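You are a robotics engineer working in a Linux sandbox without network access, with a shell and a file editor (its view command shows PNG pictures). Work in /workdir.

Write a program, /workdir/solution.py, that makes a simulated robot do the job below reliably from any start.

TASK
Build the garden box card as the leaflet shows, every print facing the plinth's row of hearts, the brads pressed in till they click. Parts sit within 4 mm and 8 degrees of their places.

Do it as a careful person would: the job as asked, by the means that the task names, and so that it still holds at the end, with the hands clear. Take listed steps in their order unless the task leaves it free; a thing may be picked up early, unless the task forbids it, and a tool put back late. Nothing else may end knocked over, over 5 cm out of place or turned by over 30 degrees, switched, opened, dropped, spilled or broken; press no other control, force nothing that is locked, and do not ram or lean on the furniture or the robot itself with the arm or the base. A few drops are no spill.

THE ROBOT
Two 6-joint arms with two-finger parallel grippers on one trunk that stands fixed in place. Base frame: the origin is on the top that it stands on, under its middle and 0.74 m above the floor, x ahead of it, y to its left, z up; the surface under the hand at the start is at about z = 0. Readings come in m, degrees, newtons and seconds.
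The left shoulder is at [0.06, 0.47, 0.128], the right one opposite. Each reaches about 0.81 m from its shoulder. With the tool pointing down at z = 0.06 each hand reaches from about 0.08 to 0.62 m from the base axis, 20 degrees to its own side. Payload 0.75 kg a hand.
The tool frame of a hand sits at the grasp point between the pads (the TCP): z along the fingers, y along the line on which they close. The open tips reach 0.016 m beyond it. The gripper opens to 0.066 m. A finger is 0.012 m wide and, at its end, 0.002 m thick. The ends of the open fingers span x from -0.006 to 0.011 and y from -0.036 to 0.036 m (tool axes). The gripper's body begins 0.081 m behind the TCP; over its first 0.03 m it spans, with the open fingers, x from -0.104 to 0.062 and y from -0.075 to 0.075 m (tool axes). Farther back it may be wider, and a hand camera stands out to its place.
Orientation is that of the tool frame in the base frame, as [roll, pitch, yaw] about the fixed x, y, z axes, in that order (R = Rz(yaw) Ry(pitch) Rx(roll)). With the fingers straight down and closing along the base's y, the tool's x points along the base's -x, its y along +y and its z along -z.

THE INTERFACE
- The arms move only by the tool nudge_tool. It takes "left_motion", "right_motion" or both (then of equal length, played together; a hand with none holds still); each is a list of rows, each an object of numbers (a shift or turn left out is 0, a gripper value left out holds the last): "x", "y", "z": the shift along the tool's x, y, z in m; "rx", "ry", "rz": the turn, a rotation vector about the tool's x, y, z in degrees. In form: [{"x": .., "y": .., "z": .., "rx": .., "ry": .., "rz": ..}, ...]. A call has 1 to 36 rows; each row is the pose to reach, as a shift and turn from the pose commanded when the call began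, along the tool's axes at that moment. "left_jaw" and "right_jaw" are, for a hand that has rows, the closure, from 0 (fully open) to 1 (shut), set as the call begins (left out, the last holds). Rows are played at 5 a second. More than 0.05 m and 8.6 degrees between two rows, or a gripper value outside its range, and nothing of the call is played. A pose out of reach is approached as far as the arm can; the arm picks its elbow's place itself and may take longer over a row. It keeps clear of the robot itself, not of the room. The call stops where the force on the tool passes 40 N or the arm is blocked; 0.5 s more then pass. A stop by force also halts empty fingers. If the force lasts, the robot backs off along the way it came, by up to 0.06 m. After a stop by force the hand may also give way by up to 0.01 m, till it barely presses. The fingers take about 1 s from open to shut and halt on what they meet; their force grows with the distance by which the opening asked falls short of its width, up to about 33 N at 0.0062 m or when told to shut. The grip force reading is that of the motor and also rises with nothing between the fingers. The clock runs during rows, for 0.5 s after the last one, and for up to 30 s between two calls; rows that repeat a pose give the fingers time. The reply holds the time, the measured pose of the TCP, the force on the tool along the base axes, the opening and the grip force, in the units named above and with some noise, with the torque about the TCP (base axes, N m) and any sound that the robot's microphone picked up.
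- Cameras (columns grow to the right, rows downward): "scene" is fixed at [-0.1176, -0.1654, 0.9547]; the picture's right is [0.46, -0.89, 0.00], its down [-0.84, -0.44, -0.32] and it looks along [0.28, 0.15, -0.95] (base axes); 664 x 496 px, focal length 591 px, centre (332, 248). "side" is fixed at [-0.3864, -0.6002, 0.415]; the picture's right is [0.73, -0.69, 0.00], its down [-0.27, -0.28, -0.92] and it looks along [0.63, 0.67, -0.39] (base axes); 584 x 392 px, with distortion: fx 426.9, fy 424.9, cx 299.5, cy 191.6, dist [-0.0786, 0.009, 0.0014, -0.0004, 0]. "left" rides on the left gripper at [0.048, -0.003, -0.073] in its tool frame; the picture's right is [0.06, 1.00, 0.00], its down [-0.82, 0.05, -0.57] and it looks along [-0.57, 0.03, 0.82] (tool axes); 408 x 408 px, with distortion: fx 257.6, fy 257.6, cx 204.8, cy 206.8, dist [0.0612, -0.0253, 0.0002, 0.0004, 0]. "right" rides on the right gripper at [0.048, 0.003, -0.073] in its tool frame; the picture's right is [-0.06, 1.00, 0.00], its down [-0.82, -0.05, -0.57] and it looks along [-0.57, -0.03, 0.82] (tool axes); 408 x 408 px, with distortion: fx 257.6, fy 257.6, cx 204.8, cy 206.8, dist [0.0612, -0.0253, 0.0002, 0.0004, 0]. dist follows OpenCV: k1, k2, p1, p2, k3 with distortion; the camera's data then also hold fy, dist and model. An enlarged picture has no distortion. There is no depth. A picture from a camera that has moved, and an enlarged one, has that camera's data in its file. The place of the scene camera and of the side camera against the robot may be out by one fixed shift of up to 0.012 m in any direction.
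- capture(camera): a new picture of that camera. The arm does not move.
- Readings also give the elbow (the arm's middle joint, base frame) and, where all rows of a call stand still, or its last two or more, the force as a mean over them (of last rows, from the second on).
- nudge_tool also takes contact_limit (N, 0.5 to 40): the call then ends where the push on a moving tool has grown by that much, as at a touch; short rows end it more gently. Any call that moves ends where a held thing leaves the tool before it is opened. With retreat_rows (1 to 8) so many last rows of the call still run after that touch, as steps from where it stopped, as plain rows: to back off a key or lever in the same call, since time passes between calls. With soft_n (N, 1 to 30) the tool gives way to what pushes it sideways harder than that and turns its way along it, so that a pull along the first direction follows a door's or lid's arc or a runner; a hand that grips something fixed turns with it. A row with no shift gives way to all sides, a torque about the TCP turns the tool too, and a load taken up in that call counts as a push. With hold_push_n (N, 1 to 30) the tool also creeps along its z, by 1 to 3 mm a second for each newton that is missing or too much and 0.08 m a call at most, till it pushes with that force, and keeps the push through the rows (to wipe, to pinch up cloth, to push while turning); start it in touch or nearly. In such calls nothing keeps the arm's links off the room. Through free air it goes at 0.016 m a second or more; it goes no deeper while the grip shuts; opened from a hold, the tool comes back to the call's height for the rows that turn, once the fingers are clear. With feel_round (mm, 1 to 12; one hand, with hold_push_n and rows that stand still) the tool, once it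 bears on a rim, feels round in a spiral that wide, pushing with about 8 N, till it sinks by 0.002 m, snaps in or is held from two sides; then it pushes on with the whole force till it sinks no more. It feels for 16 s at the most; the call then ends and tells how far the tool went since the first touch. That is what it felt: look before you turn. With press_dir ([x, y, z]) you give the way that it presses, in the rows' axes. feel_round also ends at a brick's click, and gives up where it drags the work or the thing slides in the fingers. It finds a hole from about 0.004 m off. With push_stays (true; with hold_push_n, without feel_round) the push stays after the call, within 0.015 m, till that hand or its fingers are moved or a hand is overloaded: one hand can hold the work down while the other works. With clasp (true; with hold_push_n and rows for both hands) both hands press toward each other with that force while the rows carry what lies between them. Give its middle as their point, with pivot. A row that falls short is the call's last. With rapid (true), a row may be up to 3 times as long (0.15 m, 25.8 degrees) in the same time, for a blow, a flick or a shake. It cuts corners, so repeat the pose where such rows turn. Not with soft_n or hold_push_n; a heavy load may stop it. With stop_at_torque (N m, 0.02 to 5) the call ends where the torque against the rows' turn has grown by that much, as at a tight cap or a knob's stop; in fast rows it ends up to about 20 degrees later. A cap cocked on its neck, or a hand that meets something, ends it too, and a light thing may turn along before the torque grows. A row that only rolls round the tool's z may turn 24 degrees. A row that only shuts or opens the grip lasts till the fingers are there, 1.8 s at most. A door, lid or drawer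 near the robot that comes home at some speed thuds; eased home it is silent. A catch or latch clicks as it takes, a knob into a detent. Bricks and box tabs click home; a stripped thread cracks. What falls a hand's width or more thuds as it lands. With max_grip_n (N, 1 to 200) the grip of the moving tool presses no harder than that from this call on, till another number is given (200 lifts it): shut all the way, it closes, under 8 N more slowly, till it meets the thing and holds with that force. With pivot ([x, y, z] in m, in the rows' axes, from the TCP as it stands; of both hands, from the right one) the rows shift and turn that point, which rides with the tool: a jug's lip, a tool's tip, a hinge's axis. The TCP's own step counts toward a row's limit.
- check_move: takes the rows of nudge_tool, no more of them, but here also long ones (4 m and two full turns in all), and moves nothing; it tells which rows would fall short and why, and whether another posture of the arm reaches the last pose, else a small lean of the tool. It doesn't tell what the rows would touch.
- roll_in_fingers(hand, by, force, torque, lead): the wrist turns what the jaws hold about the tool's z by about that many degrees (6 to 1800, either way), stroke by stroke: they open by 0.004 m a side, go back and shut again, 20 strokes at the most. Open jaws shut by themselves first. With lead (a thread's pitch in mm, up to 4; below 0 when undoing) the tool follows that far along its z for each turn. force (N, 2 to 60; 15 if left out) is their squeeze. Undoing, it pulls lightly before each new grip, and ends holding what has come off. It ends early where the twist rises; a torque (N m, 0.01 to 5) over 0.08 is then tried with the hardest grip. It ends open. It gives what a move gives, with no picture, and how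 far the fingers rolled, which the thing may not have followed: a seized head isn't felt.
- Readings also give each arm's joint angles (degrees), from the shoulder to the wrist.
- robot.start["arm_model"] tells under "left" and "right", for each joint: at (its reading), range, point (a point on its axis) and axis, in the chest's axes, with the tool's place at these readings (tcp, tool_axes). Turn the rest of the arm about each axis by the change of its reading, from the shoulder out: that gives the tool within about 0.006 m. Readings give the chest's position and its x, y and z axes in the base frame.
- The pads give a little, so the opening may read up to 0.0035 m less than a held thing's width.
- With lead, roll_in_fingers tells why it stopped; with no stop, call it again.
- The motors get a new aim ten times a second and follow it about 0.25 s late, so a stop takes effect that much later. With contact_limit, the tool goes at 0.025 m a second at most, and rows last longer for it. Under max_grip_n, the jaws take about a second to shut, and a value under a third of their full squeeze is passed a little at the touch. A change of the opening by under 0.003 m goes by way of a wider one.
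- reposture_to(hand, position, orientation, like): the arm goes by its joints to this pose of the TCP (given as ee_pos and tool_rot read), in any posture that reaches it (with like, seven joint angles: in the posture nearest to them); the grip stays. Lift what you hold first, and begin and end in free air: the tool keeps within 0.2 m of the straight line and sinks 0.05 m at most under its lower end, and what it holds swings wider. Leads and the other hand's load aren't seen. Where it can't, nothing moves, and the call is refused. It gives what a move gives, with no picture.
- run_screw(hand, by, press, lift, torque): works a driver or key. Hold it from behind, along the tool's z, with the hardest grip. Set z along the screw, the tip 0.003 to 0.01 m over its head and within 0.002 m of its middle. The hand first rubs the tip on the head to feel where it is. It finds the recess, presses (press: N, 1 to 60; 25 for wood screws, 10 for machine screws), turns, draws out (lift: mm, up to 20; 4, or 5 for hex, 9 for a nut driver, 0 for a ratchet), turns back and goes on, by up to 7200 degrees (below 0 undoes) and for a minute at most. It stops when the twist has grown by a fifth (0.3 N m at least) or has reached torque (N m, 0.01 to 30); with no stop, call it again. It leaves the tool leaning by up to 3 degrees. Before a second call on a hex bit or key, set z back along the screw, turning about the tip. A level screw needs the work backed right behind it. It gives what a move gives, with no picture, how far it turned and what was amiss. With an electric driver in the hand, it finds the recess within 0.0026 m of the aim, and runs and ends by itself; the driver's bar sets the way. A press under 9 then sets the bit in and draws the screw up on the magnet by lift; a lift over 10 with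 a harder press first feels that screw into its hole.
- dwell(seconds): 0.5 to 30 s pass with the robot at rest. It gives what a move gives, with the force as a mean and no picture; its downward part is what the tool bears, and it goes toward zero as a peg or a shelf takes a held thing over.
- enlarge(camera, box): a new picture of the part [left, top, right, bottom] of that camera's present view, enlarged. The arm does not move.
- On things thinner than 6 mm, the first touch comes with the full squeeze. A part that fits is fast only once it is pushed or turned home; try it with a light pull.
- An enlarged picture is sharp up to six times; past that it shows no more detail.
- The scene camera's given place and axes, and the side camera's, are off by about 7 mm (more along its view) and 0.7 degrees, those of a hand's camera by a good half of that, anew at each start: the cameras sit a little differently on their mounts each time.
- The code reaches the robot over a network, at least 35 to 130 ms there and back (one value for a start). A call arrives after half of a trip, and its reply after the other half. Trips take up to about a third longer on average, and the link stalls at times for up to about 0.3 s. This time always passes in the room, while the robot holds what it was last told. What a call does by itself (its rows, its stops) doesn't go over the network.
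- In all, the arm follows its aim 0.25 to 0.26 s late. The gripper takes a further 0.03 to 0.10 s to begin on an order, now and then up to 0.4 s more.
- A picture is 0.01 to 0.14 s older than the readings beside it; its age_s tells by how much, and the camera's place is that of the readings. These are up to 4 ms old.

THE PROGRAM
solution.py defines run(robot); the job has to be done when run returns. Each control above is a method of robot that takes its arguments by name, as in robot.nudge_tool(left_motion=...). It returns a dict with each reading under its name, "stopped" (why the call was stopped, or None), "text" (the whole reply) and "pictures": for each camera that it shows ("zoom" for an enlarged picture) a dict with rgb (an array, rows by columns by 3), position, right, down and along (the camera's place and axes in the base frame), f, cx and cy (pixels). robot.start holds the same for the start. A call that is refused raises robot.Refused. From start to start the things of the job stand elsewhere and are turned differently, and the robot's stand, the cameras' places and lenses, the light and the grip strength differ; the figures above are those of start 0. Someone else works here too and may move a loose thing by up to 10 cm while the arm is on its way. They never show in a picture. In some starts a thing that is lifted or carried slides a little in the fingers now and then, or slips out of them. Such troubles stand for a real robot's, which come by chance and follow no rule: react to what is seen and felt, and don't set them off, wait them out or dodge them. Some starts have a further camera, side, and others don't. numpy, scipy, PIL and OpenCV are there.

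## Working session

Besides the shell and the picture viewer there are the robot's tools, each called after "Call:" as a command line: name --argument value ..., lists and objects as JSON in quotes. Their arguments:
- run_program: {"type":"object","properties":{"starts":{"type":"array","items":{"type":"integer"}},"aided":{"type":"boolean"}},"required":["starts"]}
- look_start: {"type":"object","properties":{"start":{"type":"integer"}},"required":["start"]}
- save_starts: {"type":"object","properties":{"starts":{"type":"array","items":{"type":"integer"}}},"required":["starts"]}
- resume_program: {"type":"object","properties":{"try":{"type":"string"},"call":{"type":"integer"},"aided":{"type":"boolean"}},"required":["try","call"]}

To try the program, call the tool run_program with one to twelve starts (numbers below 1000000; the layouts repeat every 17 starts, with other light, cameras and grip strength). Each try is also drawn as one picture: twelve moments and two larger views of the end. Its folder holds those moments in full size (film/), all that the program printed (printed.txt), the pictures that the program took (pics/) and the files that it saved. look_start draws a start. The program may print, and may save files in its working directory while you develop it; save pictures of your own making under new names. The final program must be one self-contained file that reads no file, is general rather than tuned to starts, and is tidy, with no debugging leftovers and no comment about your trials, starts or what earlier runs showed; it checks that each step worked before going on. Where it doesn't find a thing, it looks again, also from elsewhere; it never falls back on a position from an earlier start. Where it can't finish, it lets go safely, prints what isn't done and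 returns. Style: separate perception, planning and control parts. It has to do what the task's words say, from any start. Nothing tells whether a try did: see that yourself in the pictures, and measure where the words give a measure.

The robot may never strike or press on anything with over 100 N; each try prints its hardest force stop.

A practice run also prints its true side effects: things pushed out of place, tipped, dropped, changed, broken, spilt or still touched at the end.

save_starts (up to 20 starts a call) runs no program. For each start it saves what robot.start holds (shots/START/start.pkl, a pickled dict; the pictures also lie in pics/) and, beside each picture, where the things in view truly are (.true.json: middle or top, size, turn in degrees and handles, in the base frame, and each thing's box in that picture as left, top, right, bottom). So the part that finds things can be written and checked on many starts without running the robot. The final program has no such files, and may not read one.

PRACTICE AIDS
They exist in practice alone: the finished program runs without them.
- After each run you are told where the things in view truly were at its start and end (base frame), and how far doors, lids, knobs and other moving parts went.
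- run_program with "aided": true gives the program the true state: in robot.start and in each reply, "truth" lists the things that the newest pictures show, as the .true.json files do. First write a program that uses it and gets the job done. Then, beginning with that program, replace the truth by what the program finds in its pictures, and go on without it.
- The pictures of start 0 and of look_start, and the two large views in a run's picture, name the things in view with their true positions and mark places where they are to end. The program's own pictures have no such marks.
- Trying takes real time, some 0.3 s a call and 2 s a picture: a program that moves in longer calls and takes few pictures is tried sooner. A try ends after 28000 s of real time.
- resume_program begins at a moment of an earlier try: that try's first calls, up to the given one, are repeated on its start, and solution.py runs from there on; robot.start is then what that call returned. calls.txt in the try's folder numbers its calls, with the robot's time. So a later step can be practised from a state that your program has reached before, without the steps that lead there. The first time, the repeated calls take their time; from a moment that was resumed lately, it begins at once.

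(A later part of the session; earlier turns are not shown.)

```bash
cd /workdir && cat src/h_job.py
```

```text
# ======================================================================================
# The job
# ======================================================================================


class Lost(Trouble):
    """A thing is not where it was believed to be."""

    def __init__(self, thing):
        super().__init__("the " + thing.name + " is not where it was")
        self.thing = thing


def corners_of(*things):
    return np.vstack([apply(thing.pose(), thing.shape.corners()) for thing in things])


class Lookout:
    """Takes the pictures that keep the world up to date, and looks for what is missing."""

    BENCH = [(0.1, -0.08), (0.28, -0.27), (0.08, 0.1), (0.02, -0.26), (0.26, 0.05), (0.22, 0.28), (0.02, 0.26)]

    def __init__(self, robot, world, arms):
        self.robot, self.world, self.arms = robot, world, arms

    def park(self):
        for arm in self.arms.values():
            arm.park()

    def free_arms(self, place):
        arms = [arm for arm in self.arms.values() if not self.world.load(arm.hand.tool)]
        return sorted(arms, key=lambda arm: -arm.hand.sign * (place[1] - 0.03))

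    def wide_pictures(self, points, margin):
        """Pictures of a region: from the fixed cameras, then from the hands, from ever new sides."""
        place = points.mean(0)
        self.park()
        for camera in self.world.fixed_cameras.values():
            yield photograph(self.robot, self.world, camera, points, margin)
        for arm, azimuth in itertools.product(self.free_arms(place), (180, 130, 80)):
            for _ in arm.visit(place, azimuth * DEG * arm.hand.sign, 68 * DEG, 0.28, count=1):
                yield arm.photograph()
            arm.park()

    def bench_pictures(self):
        """Pictures that together show the whole bench."""
        self.park()
        for camera in self.world.fixed_cameras.values():
            yield photograph(self.robot, self.world, camera)
        for azimuth, place in itertools.product((100, 170), in_space(self.BENCH)):
            arm = self.free_arms(place)[0]
            arm.other.park()
            for _ in arm.visit(place, azimuth * DEG * arm.hand.sign, 72 * DEG, 0.27, count=1):
                yield arm.photograph()

    def find(self, thing, span, sigma):
        """Looks for a board that may have been moved, and turned by up to `span` degrees."""
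        self.world.belief.loosen(thing, sigma)
        for picture in self.wide_pictures(corners_of(thing), 2 * sigma[0]):
            if self.world.search(picture, thing, np.arange(-span, span + 1, 8) * DEG):
                return
        raise Trouble("the " + thing.name + " cannot be found")

    def see(self, arm, thing, held=None, points=None):
        """Measures a thing with its load, and a part held near it, with one picture of a hand's camera.

        Tells whether the held part was seen.
        """
        world = self.world
        if points is None:
            points = corners_of(*world.with_load(thing), *[held] * bool(held))
        picture = arm.photograph(points, 8 * MM)
        if not world.track(picture, thing):
            raise Lost(thing)
        seen = held and world.track(picture, held)
        if thing is world.plinth:
            world.track_sway(picture)
        return seen

    def glance(self, arm, thing, held):
        """Adds what the hand's own camera shows of a thing beyond the part that it holds."""
        picture = arm.photograph(corners_of(*self.world.with_load(thing), held), 8 * MM)
        if self.world.track(picture, thing, (0,)):
            self.world.track(picture, held, (0,))
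            if thing is self.world.plinth:
                self.world.track_sway(picture)

    def see_from(self, arm, thing, azimuth, elevation, distance):
        for _ in arm.visit(corners_of(*self.world.with_load(thing)).mean(0), azimuth, elevation, distance, count=2):
            try:
                return self.see(arm, thing)
            except Lost:
                continue
        raise Lost(thing)

    def see_boards_near(self, arm, place):
        for board in self.world.boards:
            if self.world.over(board, place, 35 * MM):
                self.world.track(arm.photograph(), board, (1,))

    def examine(self, part, pose):
        """Checks the pose of a fallen part from two sides, and finds out which of its faces is which."""
        world, middle = self.world, apply(pose, part.shape.corners().mean(0))
        for arm in self.free_arms(middle):
            arm.other.park()
            toward = unit((arm.hand.kinematics.points[1] - middle) * (1, 1, 0))
            x, y, _ = pose[:3, 2] * np.sign(pose[:3, 2] @ (toward + UP)) + 0.3 * toward
            world.attach(part, None, pose, spread(2, 3))
            confirmed, face_known = 0, False
            for turned in np.radians([0, 60, -60, 150]):
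                for _ in arm.visit(middle, np.arctan2(y, x) + turned, 50 * DEG, 0.19, count=1):
                    self.see_boards_near(arm, middle)
                    picture = arm.photograph(corners_of(part), 15 * MM)
                    if world.confirm(picture, [part], 0.72):
                        facing = part.pose()[:3, 2] @ unit(picture.camera.pose()[:3, 3] - middle)
                        if not face_known and abs(facing) > 0.4:
                            face_known = True
                            if (facing > 0) != (part is world.roof or shows_print(world, picture, part)):
                                world.turn_over(part)
                        elif confirmed and face_known:
                            return True
                        confirmed += 1
        world.lose(part)
        return False

    def find_fallen(self, part):
        """Looks for a card or the roof round its last known place, from ever more sides."""
        world, search = self.world, FallenSearch(self.world, part)
        world.lose(part)
        for picture in self.wide_pictures(search.place + block((-0.13, 0.13), (-0.13, 0.13), [0.01]), 0):
            for board in world.boards:
                world.track(picture, board, (0,))
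            search.add(picture)
            if len(search.views) > len(world.fixed_cameras) + 1 and self.examine(part, search.best()):
                return world.lay_flat(part)
        raise Trouble("the " + part.name + " cannot be found")

    def inspect(self, brad, spot):
        """Looks closely at a spot from two sides; if a brad lies there, measures how it rests."""
        world, scores = self.world, []
        for arm in self.free_arms(spot):
            arm.other.park()
            toward = arm.hand.kinematics.points[1] - spot
            for turned in np.radians([-45, 45, -135, 135]):
                for _ in arm.visit(spot, np.arctan2(toward[1], toward[0]) + turned, 52 * DEG, 0.16, count=1):
                    self.see_boards_near(arm, spot)
                    sighting = sight_brad(world, arm.photograph(spot[None], 32 * MM), spot)
                    scores += [sighting.scores] if sighting else []
                    if sighting and len(scores) > 1 and world.adopt_brad(brad, sighting, np.mean(scores, axis=0)):
                        return True
        return False

    def find_brad(self, brad):
        world, tried = self.world, []
        pictures = self.bench_pictures()
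        while True:
            while world.spots:
                spot = world.spots.pop(0)
                if all(norm(spot - other) > 15 * MM for other in tried):
                    tried.append(spot)
                    if self.inspect(brad, spot):
                        return
            picture = next(pictures, None)
            if picture is None:
                raise Trouble("a brad cannot be found")
            world.note_spots(brad_spots(world, picture))

    def see_fingertips(self, arm):
        hand = arm.hand
        hand.fingertips.shape = fingertips_shape(hand.gap)
        picture = arm.photograph(apply(hand.pose(), hand.fingertips.shape.rows[:, :3]), 8 * MM)
        return self.world.confirm(picture, [hand.fingertips], hidden=False)

    def calibrate(self, arm):
        """Learns where the camera sits from the fingertips, and the joints' errors from the plinth."""
        world, sign, known = self.world, arm.hand.sign, 0
        for azimuth, elevation in ((110, 52), (180, 72), (40, 72)):
            for _ in arm.visit(world.plinth.pose()[:3, 3], azimuth * DEG * sign, elevation * DEG, 0.21, count=1):
                known += known < 2 and bool(self.see_fingertips(arm))
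                self.see(arm, world.plinth)
        for _ in arm.visit(np.array([0.12, 0.03 + 0.04 * sign, 0]), 130 * DEG * sign, 75 * DEG, 0.25, count=1):
            world.note_spots(brad_spots(world, arm.photograph()))
        arm.park()

    def survey(self):
        world = self.world
        self.find(world.plinth, 180, spread((20, 20, 0), 0))
        for thing in (*world.racks.values(), world.easel):
            self.find(thing, 8, spread((15, 15, 0), 0))
        world.note_spots(brad_spots(world, next(self.bench_pictures())))


class Watch:
    """The free hand's view of a part that the other hand brings to the plinth."""

    def __init__(self, lookout, arm, part, goals, *view):
        self.lookout, self.arm, self.part, self.post = lookout, arm.other, part, None
        self.posts = self.arm.visit(*view, [arm.plan.solve(pose, leeway=Planner.LEEWAY) for pose in goals])
        self.move_on()
        self.look()

    def move_on(self):
        if not next(self.posts, False):
            raise Trouble("the " + self.part.name + " cannot be seen from any side")
        self.post = self.arm.hand.angles

    def resume(self):
        """Returns to the post after making way for the other arm."""
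        try:
            if abs(self.post - self.arm.hand.angles).max() > 4 * DEG:
                self.arm.travel(self.post)
        except Unreachable:
            self.move_on()

    def look(self):
        self.resume()
        self.lookout.see(self.arm, self.lookout.world.plinth)

    def measure(self, thing, points=None):
        """Measures the held part against a thing, from another post if it does not show from this one."""
        self.resume()
        while not self.lookout.see(self.arm, thing, self.part, points):
            if self.arm.other.hand.empty:
                raise Lost(self.part)
            self.move_on()


class Builder:
    """The steps of the leaflet."""

    # Where a tab is aimed at one try after another, along and across its slot.
    SEARCH = MM * np.array([(0, 0), (0, 0), (0, 0.7), (0, -0.7), (0.8, 0), (-0.8, 0),
                            (0, 0), (0, 1.4), (0, -1.4), (0, 0)])

    def __init__(self, robot):
        self.world = World(robot.start)
        left, right = (Arm(robot, self.world, side) for side in ("left", "right"))
        left.other, right.other = right, left
        self.arms = {"left": left, "right": right}
        self.lookout = Lookout(robot, self.world, self.arms)
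        self.plans = {}
        self.missed = []         # tool poses at which the fingers did not get what they reached for

    # ---- what all steps share

    def insist(self, step, *arguments):
        """Repeats a step after backing off from what stopped it, or looking for what it has lost."""
        setback = None
        for _ in range(9):
            try:
                if isinstance(setback, Interrupted):
                    self.back_off(setback.arm, setback.slipped)
                elif setback:
                    self.look_for(setback.thing)
                return step(*arguments)
            except (Interrupted, Lost) as trouble:
                setback = trouble
        raise setback

    def look_for(self, thing):
        world, hand = self.world, self.world.holder(thing)
        if hand and hand.empty:
            self.back_off(self.arms[hand.side], True)
        elif hand:
            world.allow_move(thing, 4)
        elif thing in world.boards:
            self.lookout.find(thing, 24, World.MOVED * 1.4)
        elif thing.parent:
            self.look_for(thing.parent)
        else:
            world.lose(thing)

    def back_off(self, arm, slipped):
        if slipped or arm.hand.empty:
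            for part in self.world.load(arm.hand.tool):
                self.world.lose(part)
        arm.withdraw(20 * MM)

    def close_on(self, arm, goal, width):
        """Moves the open fingers round a thing and shuts them; tells whether they have got it."""
        with suppress(Interrupted):
            arm.move([goal], 4 * MM)
            arm.settle(goal, (1.2, 0.6, 1.2), axes=goal[:3, :3], tries=4)
            arm.set_gap(0)
        return abs(arm.hand.gap - width + 0.6 * MM) < 1 * MM + 0.06 * width

    def grasp(self, arm, part, grip, opening, width, way_back=UP):
        """Goes to a part against the direction `way_back`, with close looks at it on the way, and pinches it."""
        world = self.world
        bearer = part.parent if part.parent in world.boards else part

        def before(distance):
            return shift(*way_back * distance) @ part.pose() @ grip

        def look():
            if bearer is part and width <= 2 * MM:     # a lone card shows only its edge, too little to insist on
                world.track(arm.photograph(corners_of(part)), part, (0,))
            else:
                self.lookout.see(arm, bearer)

        self.missed.append(before(0))
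        arm.approach(before(0.03), opening, 0)
        look()
        arm.move([before(19 * MM)])
        if bearer is part:
            look()
        arm.settle(before(17 * MM), (2, 1, 2), axes=before(0)[:3, :3])
        if not self.close_on(arm, before(0), width):
            arm.set_gap(opening)
            arm.move([before(0.03)], 4 * MM, touching=True)
            world.touched(bearer)
            raise Lost(bearer)
        self.missed.pop()
        world.pinched(part, arm.hand, grip)
        world.belief.loosen(bearer, World.SLID * (bearer is not part))

    def offset(self, part, home, point=(0, 0, 0)):
        """How far a point of a part is from its place, as a twist in the axes of the part's home on the plinth."""
        return pose_twist(inv(self.world.plinth.pose() @ home @ shift(*point)) @ part.pose() @ shift(*point))

    # ---- the plinth

    def face_plinth(self):
        """Slides the plinth to the work place, with its hearts toward the robot."""
        world, arm = self.world, self.arms["left"]
        plinth = world.plinth
        for _ in range(6):
            error = pose_twist(inv(WORK_PLACE) @ plinth.pose())
            if norm(error[:2]) < 8 * MM and abs(error[5]) < 4 * DEG:
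                return
            self.make_room()
            arm.other.park()
            grip, poses = plinth_grip(arm.plan, plinth_slide(world))
            arm.approach(plinth.pose() @ grip, 42 * MM, 0.06)
            self.lookout.see(arm, plinth)
            arm.move([raised(plinth.pose() @ grip, 9 * MM)], 8 * MM)
            self.lookout.see(arm, plinth)
            arm.settle(raised(plinth.pose() @ grip, 5 * MM), (1.5, 0.45, 1), axes=plinth.pose()[:3, :3])
< truncated lines 339-394 >
... 2 * MM)
        arm.withdraw(18 * MM)

    def pinch_card(self, arm, card, pinch):
        self.grasp(arm, card, pinch.grip, pinch.opening, pinch.width, -(card.pose() @ pinch.grip)[:3, 2])
        self.plans[card] = pinch.plan

    def pick_up(self, card):
        """Finds a card that has slipped out of the fingers and lifts it, unless it has fallen into its slot."""
        world, home = self.world, PLINTH_SEATS[card.name]
        self.lookout.find_fallen(card)
        if self.is_home(card, home):
            return world.attach(card, world.plinth, home, World.STANDING)
        side, pinch = fallen_pinch([arm.plan for arm in self.arms.values()], card, self.missed)
        arm = self.arms[side]
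        arm.other.park()
        try:
            self.pinch_card(arm, card, pinch)
        except Unreachable:
            raise Lost(card) from None
        arm.withdraw(30 * MM)
        world.track(arm.photograph(corners_of(card)), card)

    def hand_over(self, giver, card):
        """Passes a card that cannot be seated from its present grip to the other hand."""
        taker = giver.other
        taker.park()
        meeting = HandOver(giver.plan, taker.plan, card)
        giver.travel(meeting.posture)
        self.world.track(giver.photograph(corners_of(card)), card)
        self.pinch_card(taker, card, meeting.pinch)
        giver.set_gap(giver.hand.gap + 10 * MM)
        giver.move([giver.hand.pose() @ shift(z=-0.04)], 5 * MM)
        self.world.track(giver.photograph(corners_of(card)), card, (0, 3))
        giver.park()

    def tab_offset(self, card):
        """How far the lower edge of a card's tab is along, above and across the bottom of its slot."""
        return self.offset(card, self.plans[card].seat, (0, -TAB_DEPTH, 0))[:3]

    def card_goal(self, card, height, along=0.0, across=0.0):
        plan = self.plans[card]
        place = over_seat(plan.seat @ shift(along, 0, across), height, plan.lean)
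        return self.world.plinth.pose() @ place @ inv(card.value)

    def try_slot(self, arm, card, watch, aside):
        """Lines the tab up above its slot and pushes it down; returns where the tab is then seen.

        The hand bends under the push, so nothing else is learnt from that picture.
        """
        world, plinth, plan, half = self.world, self.world.plinth, self.plans[card], (card.shape.tab / 2 - 2) * MM
        arm.move([self.card_goal(card, TAB_DEPTH + 8 * MM)], 8 * MM)
        watch.measure(plinth)
        self.lookout.glance(arm, plinth, card)
        tab = apply(card.value, [(-half, -TAB_DEPTH, 0), (half, -TAB_DEPTH, 0)])
        arm.move([self.card_goal(card, TAB_DEPTH + 3 * MM, *aside)], 3 * MM, hold=0)
        arm.settle(self.card_goal(card, TAB_DEPTH + 2 * MM, *aside), (0.7, 1.2, 0.5), tab,
                   (plinth.pose() @ plan.seat)[:3, :3], tries=6)
        arm.push(self.card_goal(card, max(plan.early - 1 * MM, 6 * MM), *aside))
        if plan.early < 6 * MM and self.tab_offset(card)[1] < 10.5 * MM:
            arm.push(self.card_goal(card, plan.early or -1 * MM, *aside))
        world.touched(plinth, card)
        before = world.belief.snapshot()
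        watch.measure(plinth)
        offset = self.tab_offset(card)
        world.belief.restore(before)
        return offset

    def seat_card(self, arm, card):
        world, plinth, plan = self.world, self.world.plinth, self.plans[card]
        outward = 0.02 * (np.sign(plan.seat[:2, 3] @ plan.seat[:2, 2]) if card.name in WALLS else 1)
        entry = self.card_goal(card, TAB_DEPTH, 0, outward)
        goals = [self.card_goal(card, 0), arm.plan.clear_above(entry, arm.hand.gap, 0.02)]
        watch = Watch(self.lookout, arm, card, goals, apply(plinth.pose(), plan.seat[:3, 3] / 2 + 0.02 * UP),
                      heading(plinth.pose()) - (90 - 48 * arm.hand.sign) * DEG, 38 * DEG, 0.3)
        arm.approach(self.card_goal(card, TAB_DEPTH, 0, outward), None, 0.02)
        for aside in self.SEARCH:
            along, height, across = self.try_slot(arm, card, watch, aside)
            if height < max(8 * MM, plan.early + 2.5 * MM) and max(abs(along), abs(across)) < 3 * MM:
                break
            arm.move([raised(arm.hand.pose(), TAB_DEPTH + 4 * MM - height)], 3 * MM, touching=True, hold=0)
        else:
            raise Trouble("the " + card.name + " does not go into its slot")
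        drop = max(height, 0) / 2
        arm.set_gap(CardPlan.RELEASED)
        world.attach(card, plinth, PLINTH_SEATS[card.name] @ shift(y=drop),
                     World.STANDING + spread((0, drop / MM, 0), (0, 0, 1)))
        arm.withdraw(18 * MM)
        watch.look()

    def is_home(self, part, home, distance=2.5 * MM, angle=5 * DEG):
        offset = abs(self.offset(part, home))
        return not self.world.holder(part) and offset[:3].max() < distance and offset[3:].max() < angle

    def build_card(self, card):
        for _ in range(8):
            hand = self.world.holder(card)
            if not hand:
                self.take_card(card) if card.parent else self.pick_up(card)
            elif self.plans[card]:
                self.seat_card(self.arms[hand.side], card)
            else:
                self.hand_over(self.arms[hand.side], card)
            if self.is_home(card, PLINTH_SEATS[card.name]):
                return
        raise Trouble("the " + card.name + " does not sit right")

    # ---- the roof

    def roof_heights(self):
        """How high the roof's two ends are above their places."""
        return apply(inv(self.world.plinth.pose() @ ROOF_ON_WALLS) @ self.world.roof.pose(), ROOF_SLOTS)[:, 2]

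    def watch_roof(self, arm, grip):
        home = self.world.plinth.pose() @ ROOF_ON_WALLS
        return Watch(self.lookout, arm, self.world.roof, [home @ grip, raised(home @ grip, 0.04)],
                     home[:3, 3] - 0.02 * UP, heading(home) - (90 - 25 * arm.hand.sign) * DEG, 35 * DEG, 0.24)

    def thread_roof(self, arm, watch):
        """Lowers the roof over the walls' tabs. If the walls lean differently, the one that leans more comes first."""
        world, roof = self.world, self.world.roof
        for aside in np.tile([0, 0, 0, 0.6, -0.6, 0, 1.2, -1.2], 3) * MM:
            threaded, leans = self.roof_heights() < 6.5 * MM, (wall_tabs(world) - ROOF_SLOTS)[:, 0]
            if threaded.all():
                return
            end = np.argmax(abs(leans) - threaded)
            other_height = 4 if threaded.any() else 12 if np.ptp(leans) < 0.7 * MM else 21

            def goal():
                return over_walls(world, end, 12 * MM, other_height * MM, aside) @ inv(roof.value)

            arm.move([goal()], 3 * MM, touching=True)
            watch.measure(world.plinth, corners_of(roof))
            arm.settle(goal(), (0.35, 1.0, 1.8), apply(roof.value, ROOF_SLOTS[end:end + 1]), roof.pose()[:3, :3])
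            arm.dip(self.roof_heights()[end] - (4.5 if threaded.any() else 3) * MM)
            world.touched(roof)
            watch.measure(world.plinth, corners_of(roof))
        raise Trouble("the roof does not go over the walls' tabs")

    def rest_roof(self, arm, watch):
        """Sets the walls upright by the roof, and lets go of it."""
        world, roof = self.world, self.world.roof
        home = world.plinth.pose() @ ROOF_ON_WALLS
        arm.settle(raised(home, 1.5 * MM) @ inv(roof.value), (0.5, 1.0, 1.2), apply(roof.value, ROOF_SLOTS),
                   home[:3, :3])
        arm.move([raised(home, -0.5 * MM) @ inv(roof.value)], 1 * MM, touching=True)
        arm.set_gap(62 * MM)
        world.attach(roof, world.plinth, ROOF_ON_WALLS, spread((2, 1, 1), (0.5, 0.5, 0.5)))
        arm.withdraw(12 * MM)
        watch.look()

    def build_roof(self):
        world, arm, roof = self.world, self.arms["right"], self.world.roof
        for _ in range(4):
            if self.is_home(roof, ROOF_ON_WALLS):
                return
            if not world.holder(roof):
                on_walls = roof.parent is world.plinth
                if on_walls:
                    arm.other.park()
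                if roof.parent:
                    self.lookout.see_from(arm, roof.parent, -170 * DEG, 58 * DEG, 0.25)
                else:
                    self.lookout.find_fallen(roof)
                swing, grip = roof_grip(arm.plan, self.missed)
                world.attach(roof, roof.parent, roof.value @ turn(z=swing), world.play(roof))
                self.grasp(arm, roof, grip, MAX_GAP, 52 * MM)
                if not on_walls:
                    arm.withdraw(12 * MM)
            watch = self.watch_roof(arm, inv(roof.value))
            if norm(self.offset(roof, ROOF_ON_WALLS)[:3]) > 0.015:
                arm.approach(over_walls(world, 0, 13 * MM, 13 * MM) @ inv(roof.value), None, 0.012)
                self.lookout.glance(arm, world.plinth, roof)
            watch.measure(world.plinth)
            self.thread_roof(arm, watch)
            self.rest_roof(arm, watch)
        raise Trouble("the roof does not sit right")

    # ---- the brads

    def take_brad(self, brad, holes):
        """Lifts a brad, and sets it down again unless it can go into a hole from this grip."""
        world = self.world
        plan = self.plans[brad] = BradPlan([arm.plan for arm in self.arms.values()], brad, holes, self.missed)
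        arm = self.arms[plan.side]
        arm.other.park()
        brad.attach(None, plan.source, world.play(brad) + spread(0.3, 1))
        self.grasp(arm, brad, plan.grip, BradPlan.OPEN, 18 * MM)
        arm.withdraw(12 * MM)
        if plan.seat is None:
            goal = plan.rest @ inv(brad.value)
            arm.approach(goal, None, 0.015)
            arm.settle(raised(goal, 3 * MM), (2, 2, 1))
            arm.move([goal], 1 * MM, touching=True)
            arm.set_gap(BradPlan.OPEN, rows=6)
            world.attach(brad, None, plan.rest, spread(1, 1))
            world.lose(brad)
            arm.withdraw(20 * MM)

    def seat_brad(self, arm, brad):
        world, roof, seat_pose = self.world, self.world.roof, self.plans[brad].seat

        def goal(height):
            return raised(roof.pose() @ seat_pose, height) @ inv(brad.value)

        hole, clicks = apply(roof.pose(), seat_pose[:3, 3]), world.clicks
        watch = Watch(self.lookout, arm, brad, [goal(0), goal(0.04)], hole, -130 * DEG * arm.hand.sign, 24 * DEG, 0.2)
        around = hole + block((-0.025, 0.025), (-0.025, 0.025), (0, 0.02))
        arm.approach(goal(PIN), None, 0.015)
        self.lookout.glance(arm, roof, brad)
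        for _ in range(6):
            arm.move([goal(PIN + 5 * MM)], 3 * MM, touching=True)
            watch.measure(roof, around)
            arm.settle(goal(PIN + 3 * MM), (0.5, 0.5, 1.5), apply(brad.value, [-PIN * UP]))
            arm.move([goal(2 * MM)], 1.5 * MM, touching=True)
            world.touched(roof, brad)
            self.lookout.see(watch.arm, roof, brad, around)
            if apply(inv(roof.pose()) @ brad.pose(), -PIN * UP)[2] < -2.5 * MM:
                break
        else:
            raise Trouble("a brad does not go into its hole")
        for depth in (0, 1.5, 3, 5, 8, 12, 18):
            if world.clicks == clicks:
                arm.move([goal(-depth * MM)], 1.5 * MM, touching=True, hold=2)
        if world.clicks == clicks:
            raise Trouble("a brad does not click")
        world.attach(brad, roof, seat_pose, spread((0.4, 0.4, 0.5), (2, 2, 0)))
        watch.look()
        axes = world.plinth.pose()[:3, :3]
        upright = shift(*-axes[:, 0] * self.offset(roof, ROOF_ON_WALLS)[0]) @ arm.hand.pose()
        arm.settle(upright, (0.9, 2, 2), axes=axes, tries=4)
        arm.set_gap(BradPlan.RELEASED)
        arm.withdraw(14 * MM)
        watch.look()

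    def build_brad(self, brad):
        world = self.world
        holes = [x for x in BRAD_HOLES if all(abs(other.value[0, 3] - x) > 0.01 for other in world.load(world.roof))]
        for _ in range(5):
            if brad.parent is world.roof:
                return self.build_roof()
            if not world.holder(brad):
                self.lookout.find_brad(brad)
                self.take_brad(brad, holes)
            if world.holder(brad):
                self.seat_brad(self.arms[self.plans[brad].side], brad)
        raise Trouble("a brad cannot be brought into its hole")

    # ---- the end

    def check_all(self):
        """Looks at the finished card from both sides, and measures every part afresh."""
        world, plinth = self.world, self.world.plinth
        homes = {card: PLINTH_SEATS[name] for name, card in world.cards.items()} | {world.roof: ROOF_ON_WALLS}
        for part in homes:
            world.belief.loosen(part, spread(0.6, 0.4))
        for arm in self.arms.values():
            arm.other.park()
            self.lookout.see_from(arm, plinth, heading(plinth.pose()) - (90 + 50 * arm.hand.sign) * DEG, 35 * DEG, 0.27)
        amiss = [part.name for part, home in homes.items() if not self.is_home(part, home, 3.5 * MM, 7 * DEG)]
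        if amiss:
            raise Trouble("out of place: " + ", ".join(amiss))

    def let_go(self):
        """Sets down whatever the hands hold, and takes them away."""
        for arm in self.arms.values():
            for part in self.world.load(arm.hand.tool):
                with suppress(Exception):
                    arm.withdraw(18 * MM)
                    goal = resting_place(arm.plan)
                    arm.approach(goal, None, 0.02)
                    arm.move([goal], 1.5 * MM, touching=True)
                part.parent = None
            with suppress(Exception):
                arm.set_gap(min(arm.hand.gap + 8 * MM, MAX_GAP))
                arm.withdraw(20 * MM)
        for arm in self.arms.values():
            with suppress(Exception):
                arm.park()

    def steps(self):
        world = self.world
        yield "finding the things", self.lookout.survey
        for arm in self.arms.values():
            yield "calibrating the " + arm.side + " arm", lambda arm=arm: self.insist(self.lookout.calibrate, arm)
        yield "turning the plinth", lambda: self.insist(self.face_plinth)
        for name in PLINTH_SEATS:
            yield name, lambda name=name: self.insist(self.build_card, world.cards[name])
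        yield "roof", lambda: self.insist(self.build_roof)
        for brad in world.brads:
            yield brad.name, lambda brad=brad: self.insist(self.build_brad, brad)
        yield "checking the card", lambda: self.insist(self.check_all)
        yield "clearing the hands", self.lookout.park


def run(robot):
    builder = Builder(robot)
    steps = list(builder.steps())
    for index, (name, step) in enumerate(steps):
        try:
            step()
        except Exception as trouble:
            builder.let_go()
            print("Stopped:", trouble)
            print("Not done:", ", ".join(name for name, _ in steps[index:-1]))
            return
    print("The box card is built.")
```

```bash
cd /workdir && cat src/g_control.py
```

```text
# ======================================================================================
# Control
# ======================================================================================


class Slack:
    """By how much each joint trails its command: a sag, plus friction against its last motion."""

    BOUNDS = [[(-sag, 0.05) for sag in (0.7, 2.0, 1.8, 0.9, 0.9, 0.9)], [(0.8, 1.0)] * 6]

    def __init__(self):
        self.state = np.radians([(0, 0.2), (-0.65, 0.55), (-0.5, 0.45), (0, 0.15), (0, 0.2), (0, 0.2)])
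        self.scale = np.radians([0.06, 0.25, 0.25, 0.08, 0.08, 0.08])
        self.covariance = np.eye(2) * np.square(self.scale)[:, None, None]

    def lead(self, directions):
        return self.state[:, 0] + directions * self.state[:, 1]

    def learn(self, directions, trailing, travel):
        drift = np.square(self.scale * min(1.0, 0.15 + travel))
        self.covariance += drift[:, None, None] * np.diag([1, 0.15])
        for k in np.flatnonzero(abs(directions) == 1):
            row = np.array([1, directions[k]])
            gain = self.covariance[k] @ row / (row @ self.covariance[k] @ row + (0.06 * DEG) ** 2)
            self.state[k] += gain * np.clip(trailing[k] - row @ self.state[k], -0.6 * DEG, 0.6 * DEG)
            self.covariance[k] -= np.outer(gain, row @ self.covariance[k])
        self.state = np.clip(self.state, *np.radians(self.BOUNDS))


class Interrupted(Trouble):
    """The robot stopped a motion by itself."""

    def __init__(self, arm, reason):
        super().__init__("the " + arm.side + " arm stopped: " + reason)
        self.arm, self.slipped = arm, "left the tool" in reason


class Arm:
    """Moves one arm and takes pictures with its camera."""

    def __init__(self, robot, world, side):
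        self.robot, self.world, self.side = robot, world, side
        self.hand = world.hands[side]
        self.plan = Planner(world, self.hand)
        self.slack = Slack()
        self.other = None        # the other arm
        self.aim = None          # the posture that was last commanded

    def receive(self, reply):
        for hand in self.world.hands.values():
            hand.read(reply)
        return self.world.listen(reply)

    def take_over(self):
        """Commands the present posture outright, so that later rows start from a known pose."""
        self.aim = self.hand.angles + self.slack.lead(0)
        pose = self.hand.kinematics.forward(self.aim)[0]
        try:
            self.receive(self.robot.reposture_to(
                hand=self.side, position=pose[:3, 3].tolist(), like=np.insert(np.degrees(self.aim), 2, 0).tolist(),
                orientation=Rotation.from_matrix(pose[:3, :3]).as_euler("xyz", degrees=True).tolist()))
        except self.robot.Refused:       # too near to something; after a stop the command is the measured pose
            self.aim = self.hand.angles

    def send(self, aims, gap=None, **options):
        """Plays commanded postures as rows, with more rows in between where two are too far apart."""
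        def pose(angles):
            return self.hand.kinematics.forward(angles)[0]

        if self.aim is None:
            self.take_over()
        rows = []
        for a, b in zip([self.aim] + aims, aims):
            move = pose_twist(inv(pose(a)) @ pose(b))
            rows += list(np.linspace(a, b, int(max(norm(move[:3]) / 0.044, norm(move[3:]) / (7.8 * DEG))) + 2)[1:])
        if gap is not None:
            options[self.side + "_jaw"] = float(np.clip(1 - gap / MAX_GAP, 0, 1))
        while rows:
            origin = inv(pose(self.aim))
            moves = [pose_twist(origin @ pose(angles)) / np.repeat((1, DEG), 3) for angles in rows[:36]]
            motion = [dict(zip(("x", "y", "z", "rx", "ry", "rz"), move.tolist())) for move in moves]
            reply = self.receive(self.robot.nudge_tool(**{self.side + "_motion": motion}, **options))
            if reply["stopped"] or "out of reach" in reply["text"]:
                self.aim = None
                raise Interrupted(self, reply["stopped"] or "it cannot get any farther")
            self.aim, rows = rows[len(motion) - 1], rows[36:]
            if self.hand.empty and self.world.load(self.hand.tool):
                raise Interrupted(self, "the held thing has left the tool")

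    def follow(self, path, gap=None, hold=1, touching=False, **options):
        """Goes through postures, leading each joint by its slack; learns the slack in free air."""
        start = self.hand.angles
        directions = np.clip(np.diff([start] + path, axis=0) / (0.03 * DEG), -1, 1)
        aims = [angles + self.slack.lead(direction) for angles, direction in zip(path, directions)]
        self.send(aims + aims[-1:] * hold, gap, **options)
        if not touching:
            self.slack.learn(directions[-1], aims[-1] - self.hand.angles, norm(path[-1] - start))

    def move(self, poses, step=0.01, **options):
        self.follow(self.plan.line(poses, step), **options)

    def travel(self, angles, gap=None):
        """Goes to a posture by a free route; the fingers move on the way only if they have room at both ends."""
        widest = max(self.hand.gap, gap or 0)
        ends = (self.hand.angles, angles)
        if gap is None or min(map(Obstacles(self.world, self.hand, widest).clearance, ends)) > 8 * MM:
            self.follow(self.plan.route(angles, widest), gap)
        elif gap < widest:
            self.follow(self.plan.route(angles, self.set_gap(gap)))
        else:
            self.follow(self.plan.route(angles, self.hand.gap))
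            self.set_gap(gap)

    def park(self):
        """Takes the hand out of the way, high up on its own side."""
        sign = self.hand.sign
        angles = self.plan.solve(shift(0.24, 0.27 * sign, 0.27) @ tool_axes(100 * DEG * sign, 10 * DEG))
        if abs(angles - self.hand.angles).max() > 4 * DEG:
            self.travel(angles)

    def approach(self, pose, gap, height):
        """Travels to the given height above a pose, coming down the last part on a straight line."""
        angles = self.plan.solve(self.plan.clear_above(pose, gap or self.hand.gap, height), leeway=Planner.LEEWAY)
        try:
            self.travel(angles, gap)
        except Unreachable:
            if self.world.load(self.other.hand.tool):
                raise
            self.other.park()
            self.travel(angles, gap)
        self.move([raised(pose, height)])

    def withdraw(self, height, step=4 * MM):
        """Rises slowly out of touch, and on until the hand can travel freely."""
        self.move([raised(self.hand.pose(), height)], step, touching=True, hold=0)
        self.move([self.plan.clear_above(self.hand.pose(), self.hand.gap, 0.01)], 8 * MM, hold=0)

    def visit(self, target, azimuth, elevation, distance, other_postures=(), count=3):
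        """Goes to one viewing posture after another, and pauses at each."""
        for angles in itertools.islice(self.plan.views(target, azimuth, elevation, distance, other_postures), count):
            try:
                if abs(angles - self.hand.angles).max() > 2 * DEG or self.hand.gap < MAX_GAP - 2 * MM:
                    self.travel(angles, MAX_GAP)
            except Unreachable:
                continue
            yield True

    def misfit(self, goal, points, axes):
        """How far points of the tool are from where the goal puts them, along the given axes."""
        return (apply(self.hand.pose(), points) - apply(goal, points)) @ axes

    def settle(self, goal, tolerance, points=((0, 0, TIP),), axes=np.eye(3), tries=8):
        """Corrects until the points are within the tolerance (mm), or the tries are used up."""
        for count in range(tries):
            if (abs(self.misfit(goal, points, axes)) < np.multiply(tolerance, MM * (1 + 0.08 * count))).all():
                return
            self.move([goal], 0.01, hold=0)

    def push(self, goal):
        """Goes down into a tight place. The arm gives way outward there, so it aims a little toward its shoulder."""
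        inward = unit(self.hand.kinematics.points[1, :2] - goal[:2, 3])
        self.move([shift(*inward * 1.2 * MM) @ goal], 1.5 * MM, touching=True)

    def sink(self, goal, tolerance):
        """Goes down to a pose against light resistance, pushing on while the hand stays too high."""
        extra = 0.0
        for _ in range(3):
            self.move([raised(goal, -extra)], 1.5 * MM, touching=True)
            high = self.hand.pose()[2, 3] - goal[2, 3]
            if high < tolerance:
                return
            extra += min(high, 2 * MM) * 0.7

    def dip(self, depth):
        """Lowers the tool by the shoulder alone. At the shoulder's height it then comes down without drifting."""
        reach = norm((self.hand.pose()[:3, 3] - self.hand.kinematics.points[1])[:2])
        goal, aim = self.hand.angles[1] + depth / reach, self.aim.copy()
        aim[1] = goal + self.slack.lead(1)[1]
        for _ in range(2):
            self.send(list(np.linspace(self.aim, aim, 6)[1:]))
            short = goal - self.hand.angles[1]
            if short * reach < 1.5 * MM:
                return
            aim[1] += min(short, 3 * MM / reach)

    def set_gap(self, gap, rows=4, **options):
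        """Opens or shuts the fingers with the joints relaxed, and returns the opening reached."""
        for _ in range(3):
            before = self.hand.gap
            self.send([self.hand.angles + self.slack.lead(0)] * rows, gap, **options)
            if abs(self.hand.gap - gap) < 1 * MM or abs(self.hand.gap - before) < 0.3 * MM:
                break
        return self.hand.gap

    def photograph(self, points=None, margin=12 * MM):
        """A picture of the hand's camera, enlarged on the given points."""
        return photograph(self.robot, self.world, self.hand.camera, points, margin)


def photograph(robot, world, camera, points=None, margin=12 * MM):
    lens = robot.start["pictures"][camera.name]
    size = np.array(lens["rgb"].shape[1::-1], float)
    low, high = np.zeros(2), size
    if points is not None:
        local = apply(inv(camera.pose()), points)
        depth = np.maximum(local[:, 2:], 0.02)
        pixels = local[:, :2] / depth * lens["f"] + (lens["cx"], lens["cy"])
        border = margin * lens["f"] / depth
        low, high = np.clip((pixels - border).min(0), 0, size), np.clip((pixels + border).max(0), 0, size)
    extent = size * np.clip(((high - low) / size).max(), 1 / 5, 1)
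    corner = np.clip((low + high - extent) / 2, 0, size - extent)
    box = np.clip(np.r_[corner, corner + extent], 0, np.r_[size, size])
    data = world.listen(robot.enlarge(camera=camera.name, box=box.tolist()))["pictures"]["zoom"]
    if camera.name in world.hands:
        hand = world.hands[camera.name]
        hand.note(camera_pose(data) @ inv(hand.mount), hand.angles)
    return Picture(data, camera)
```

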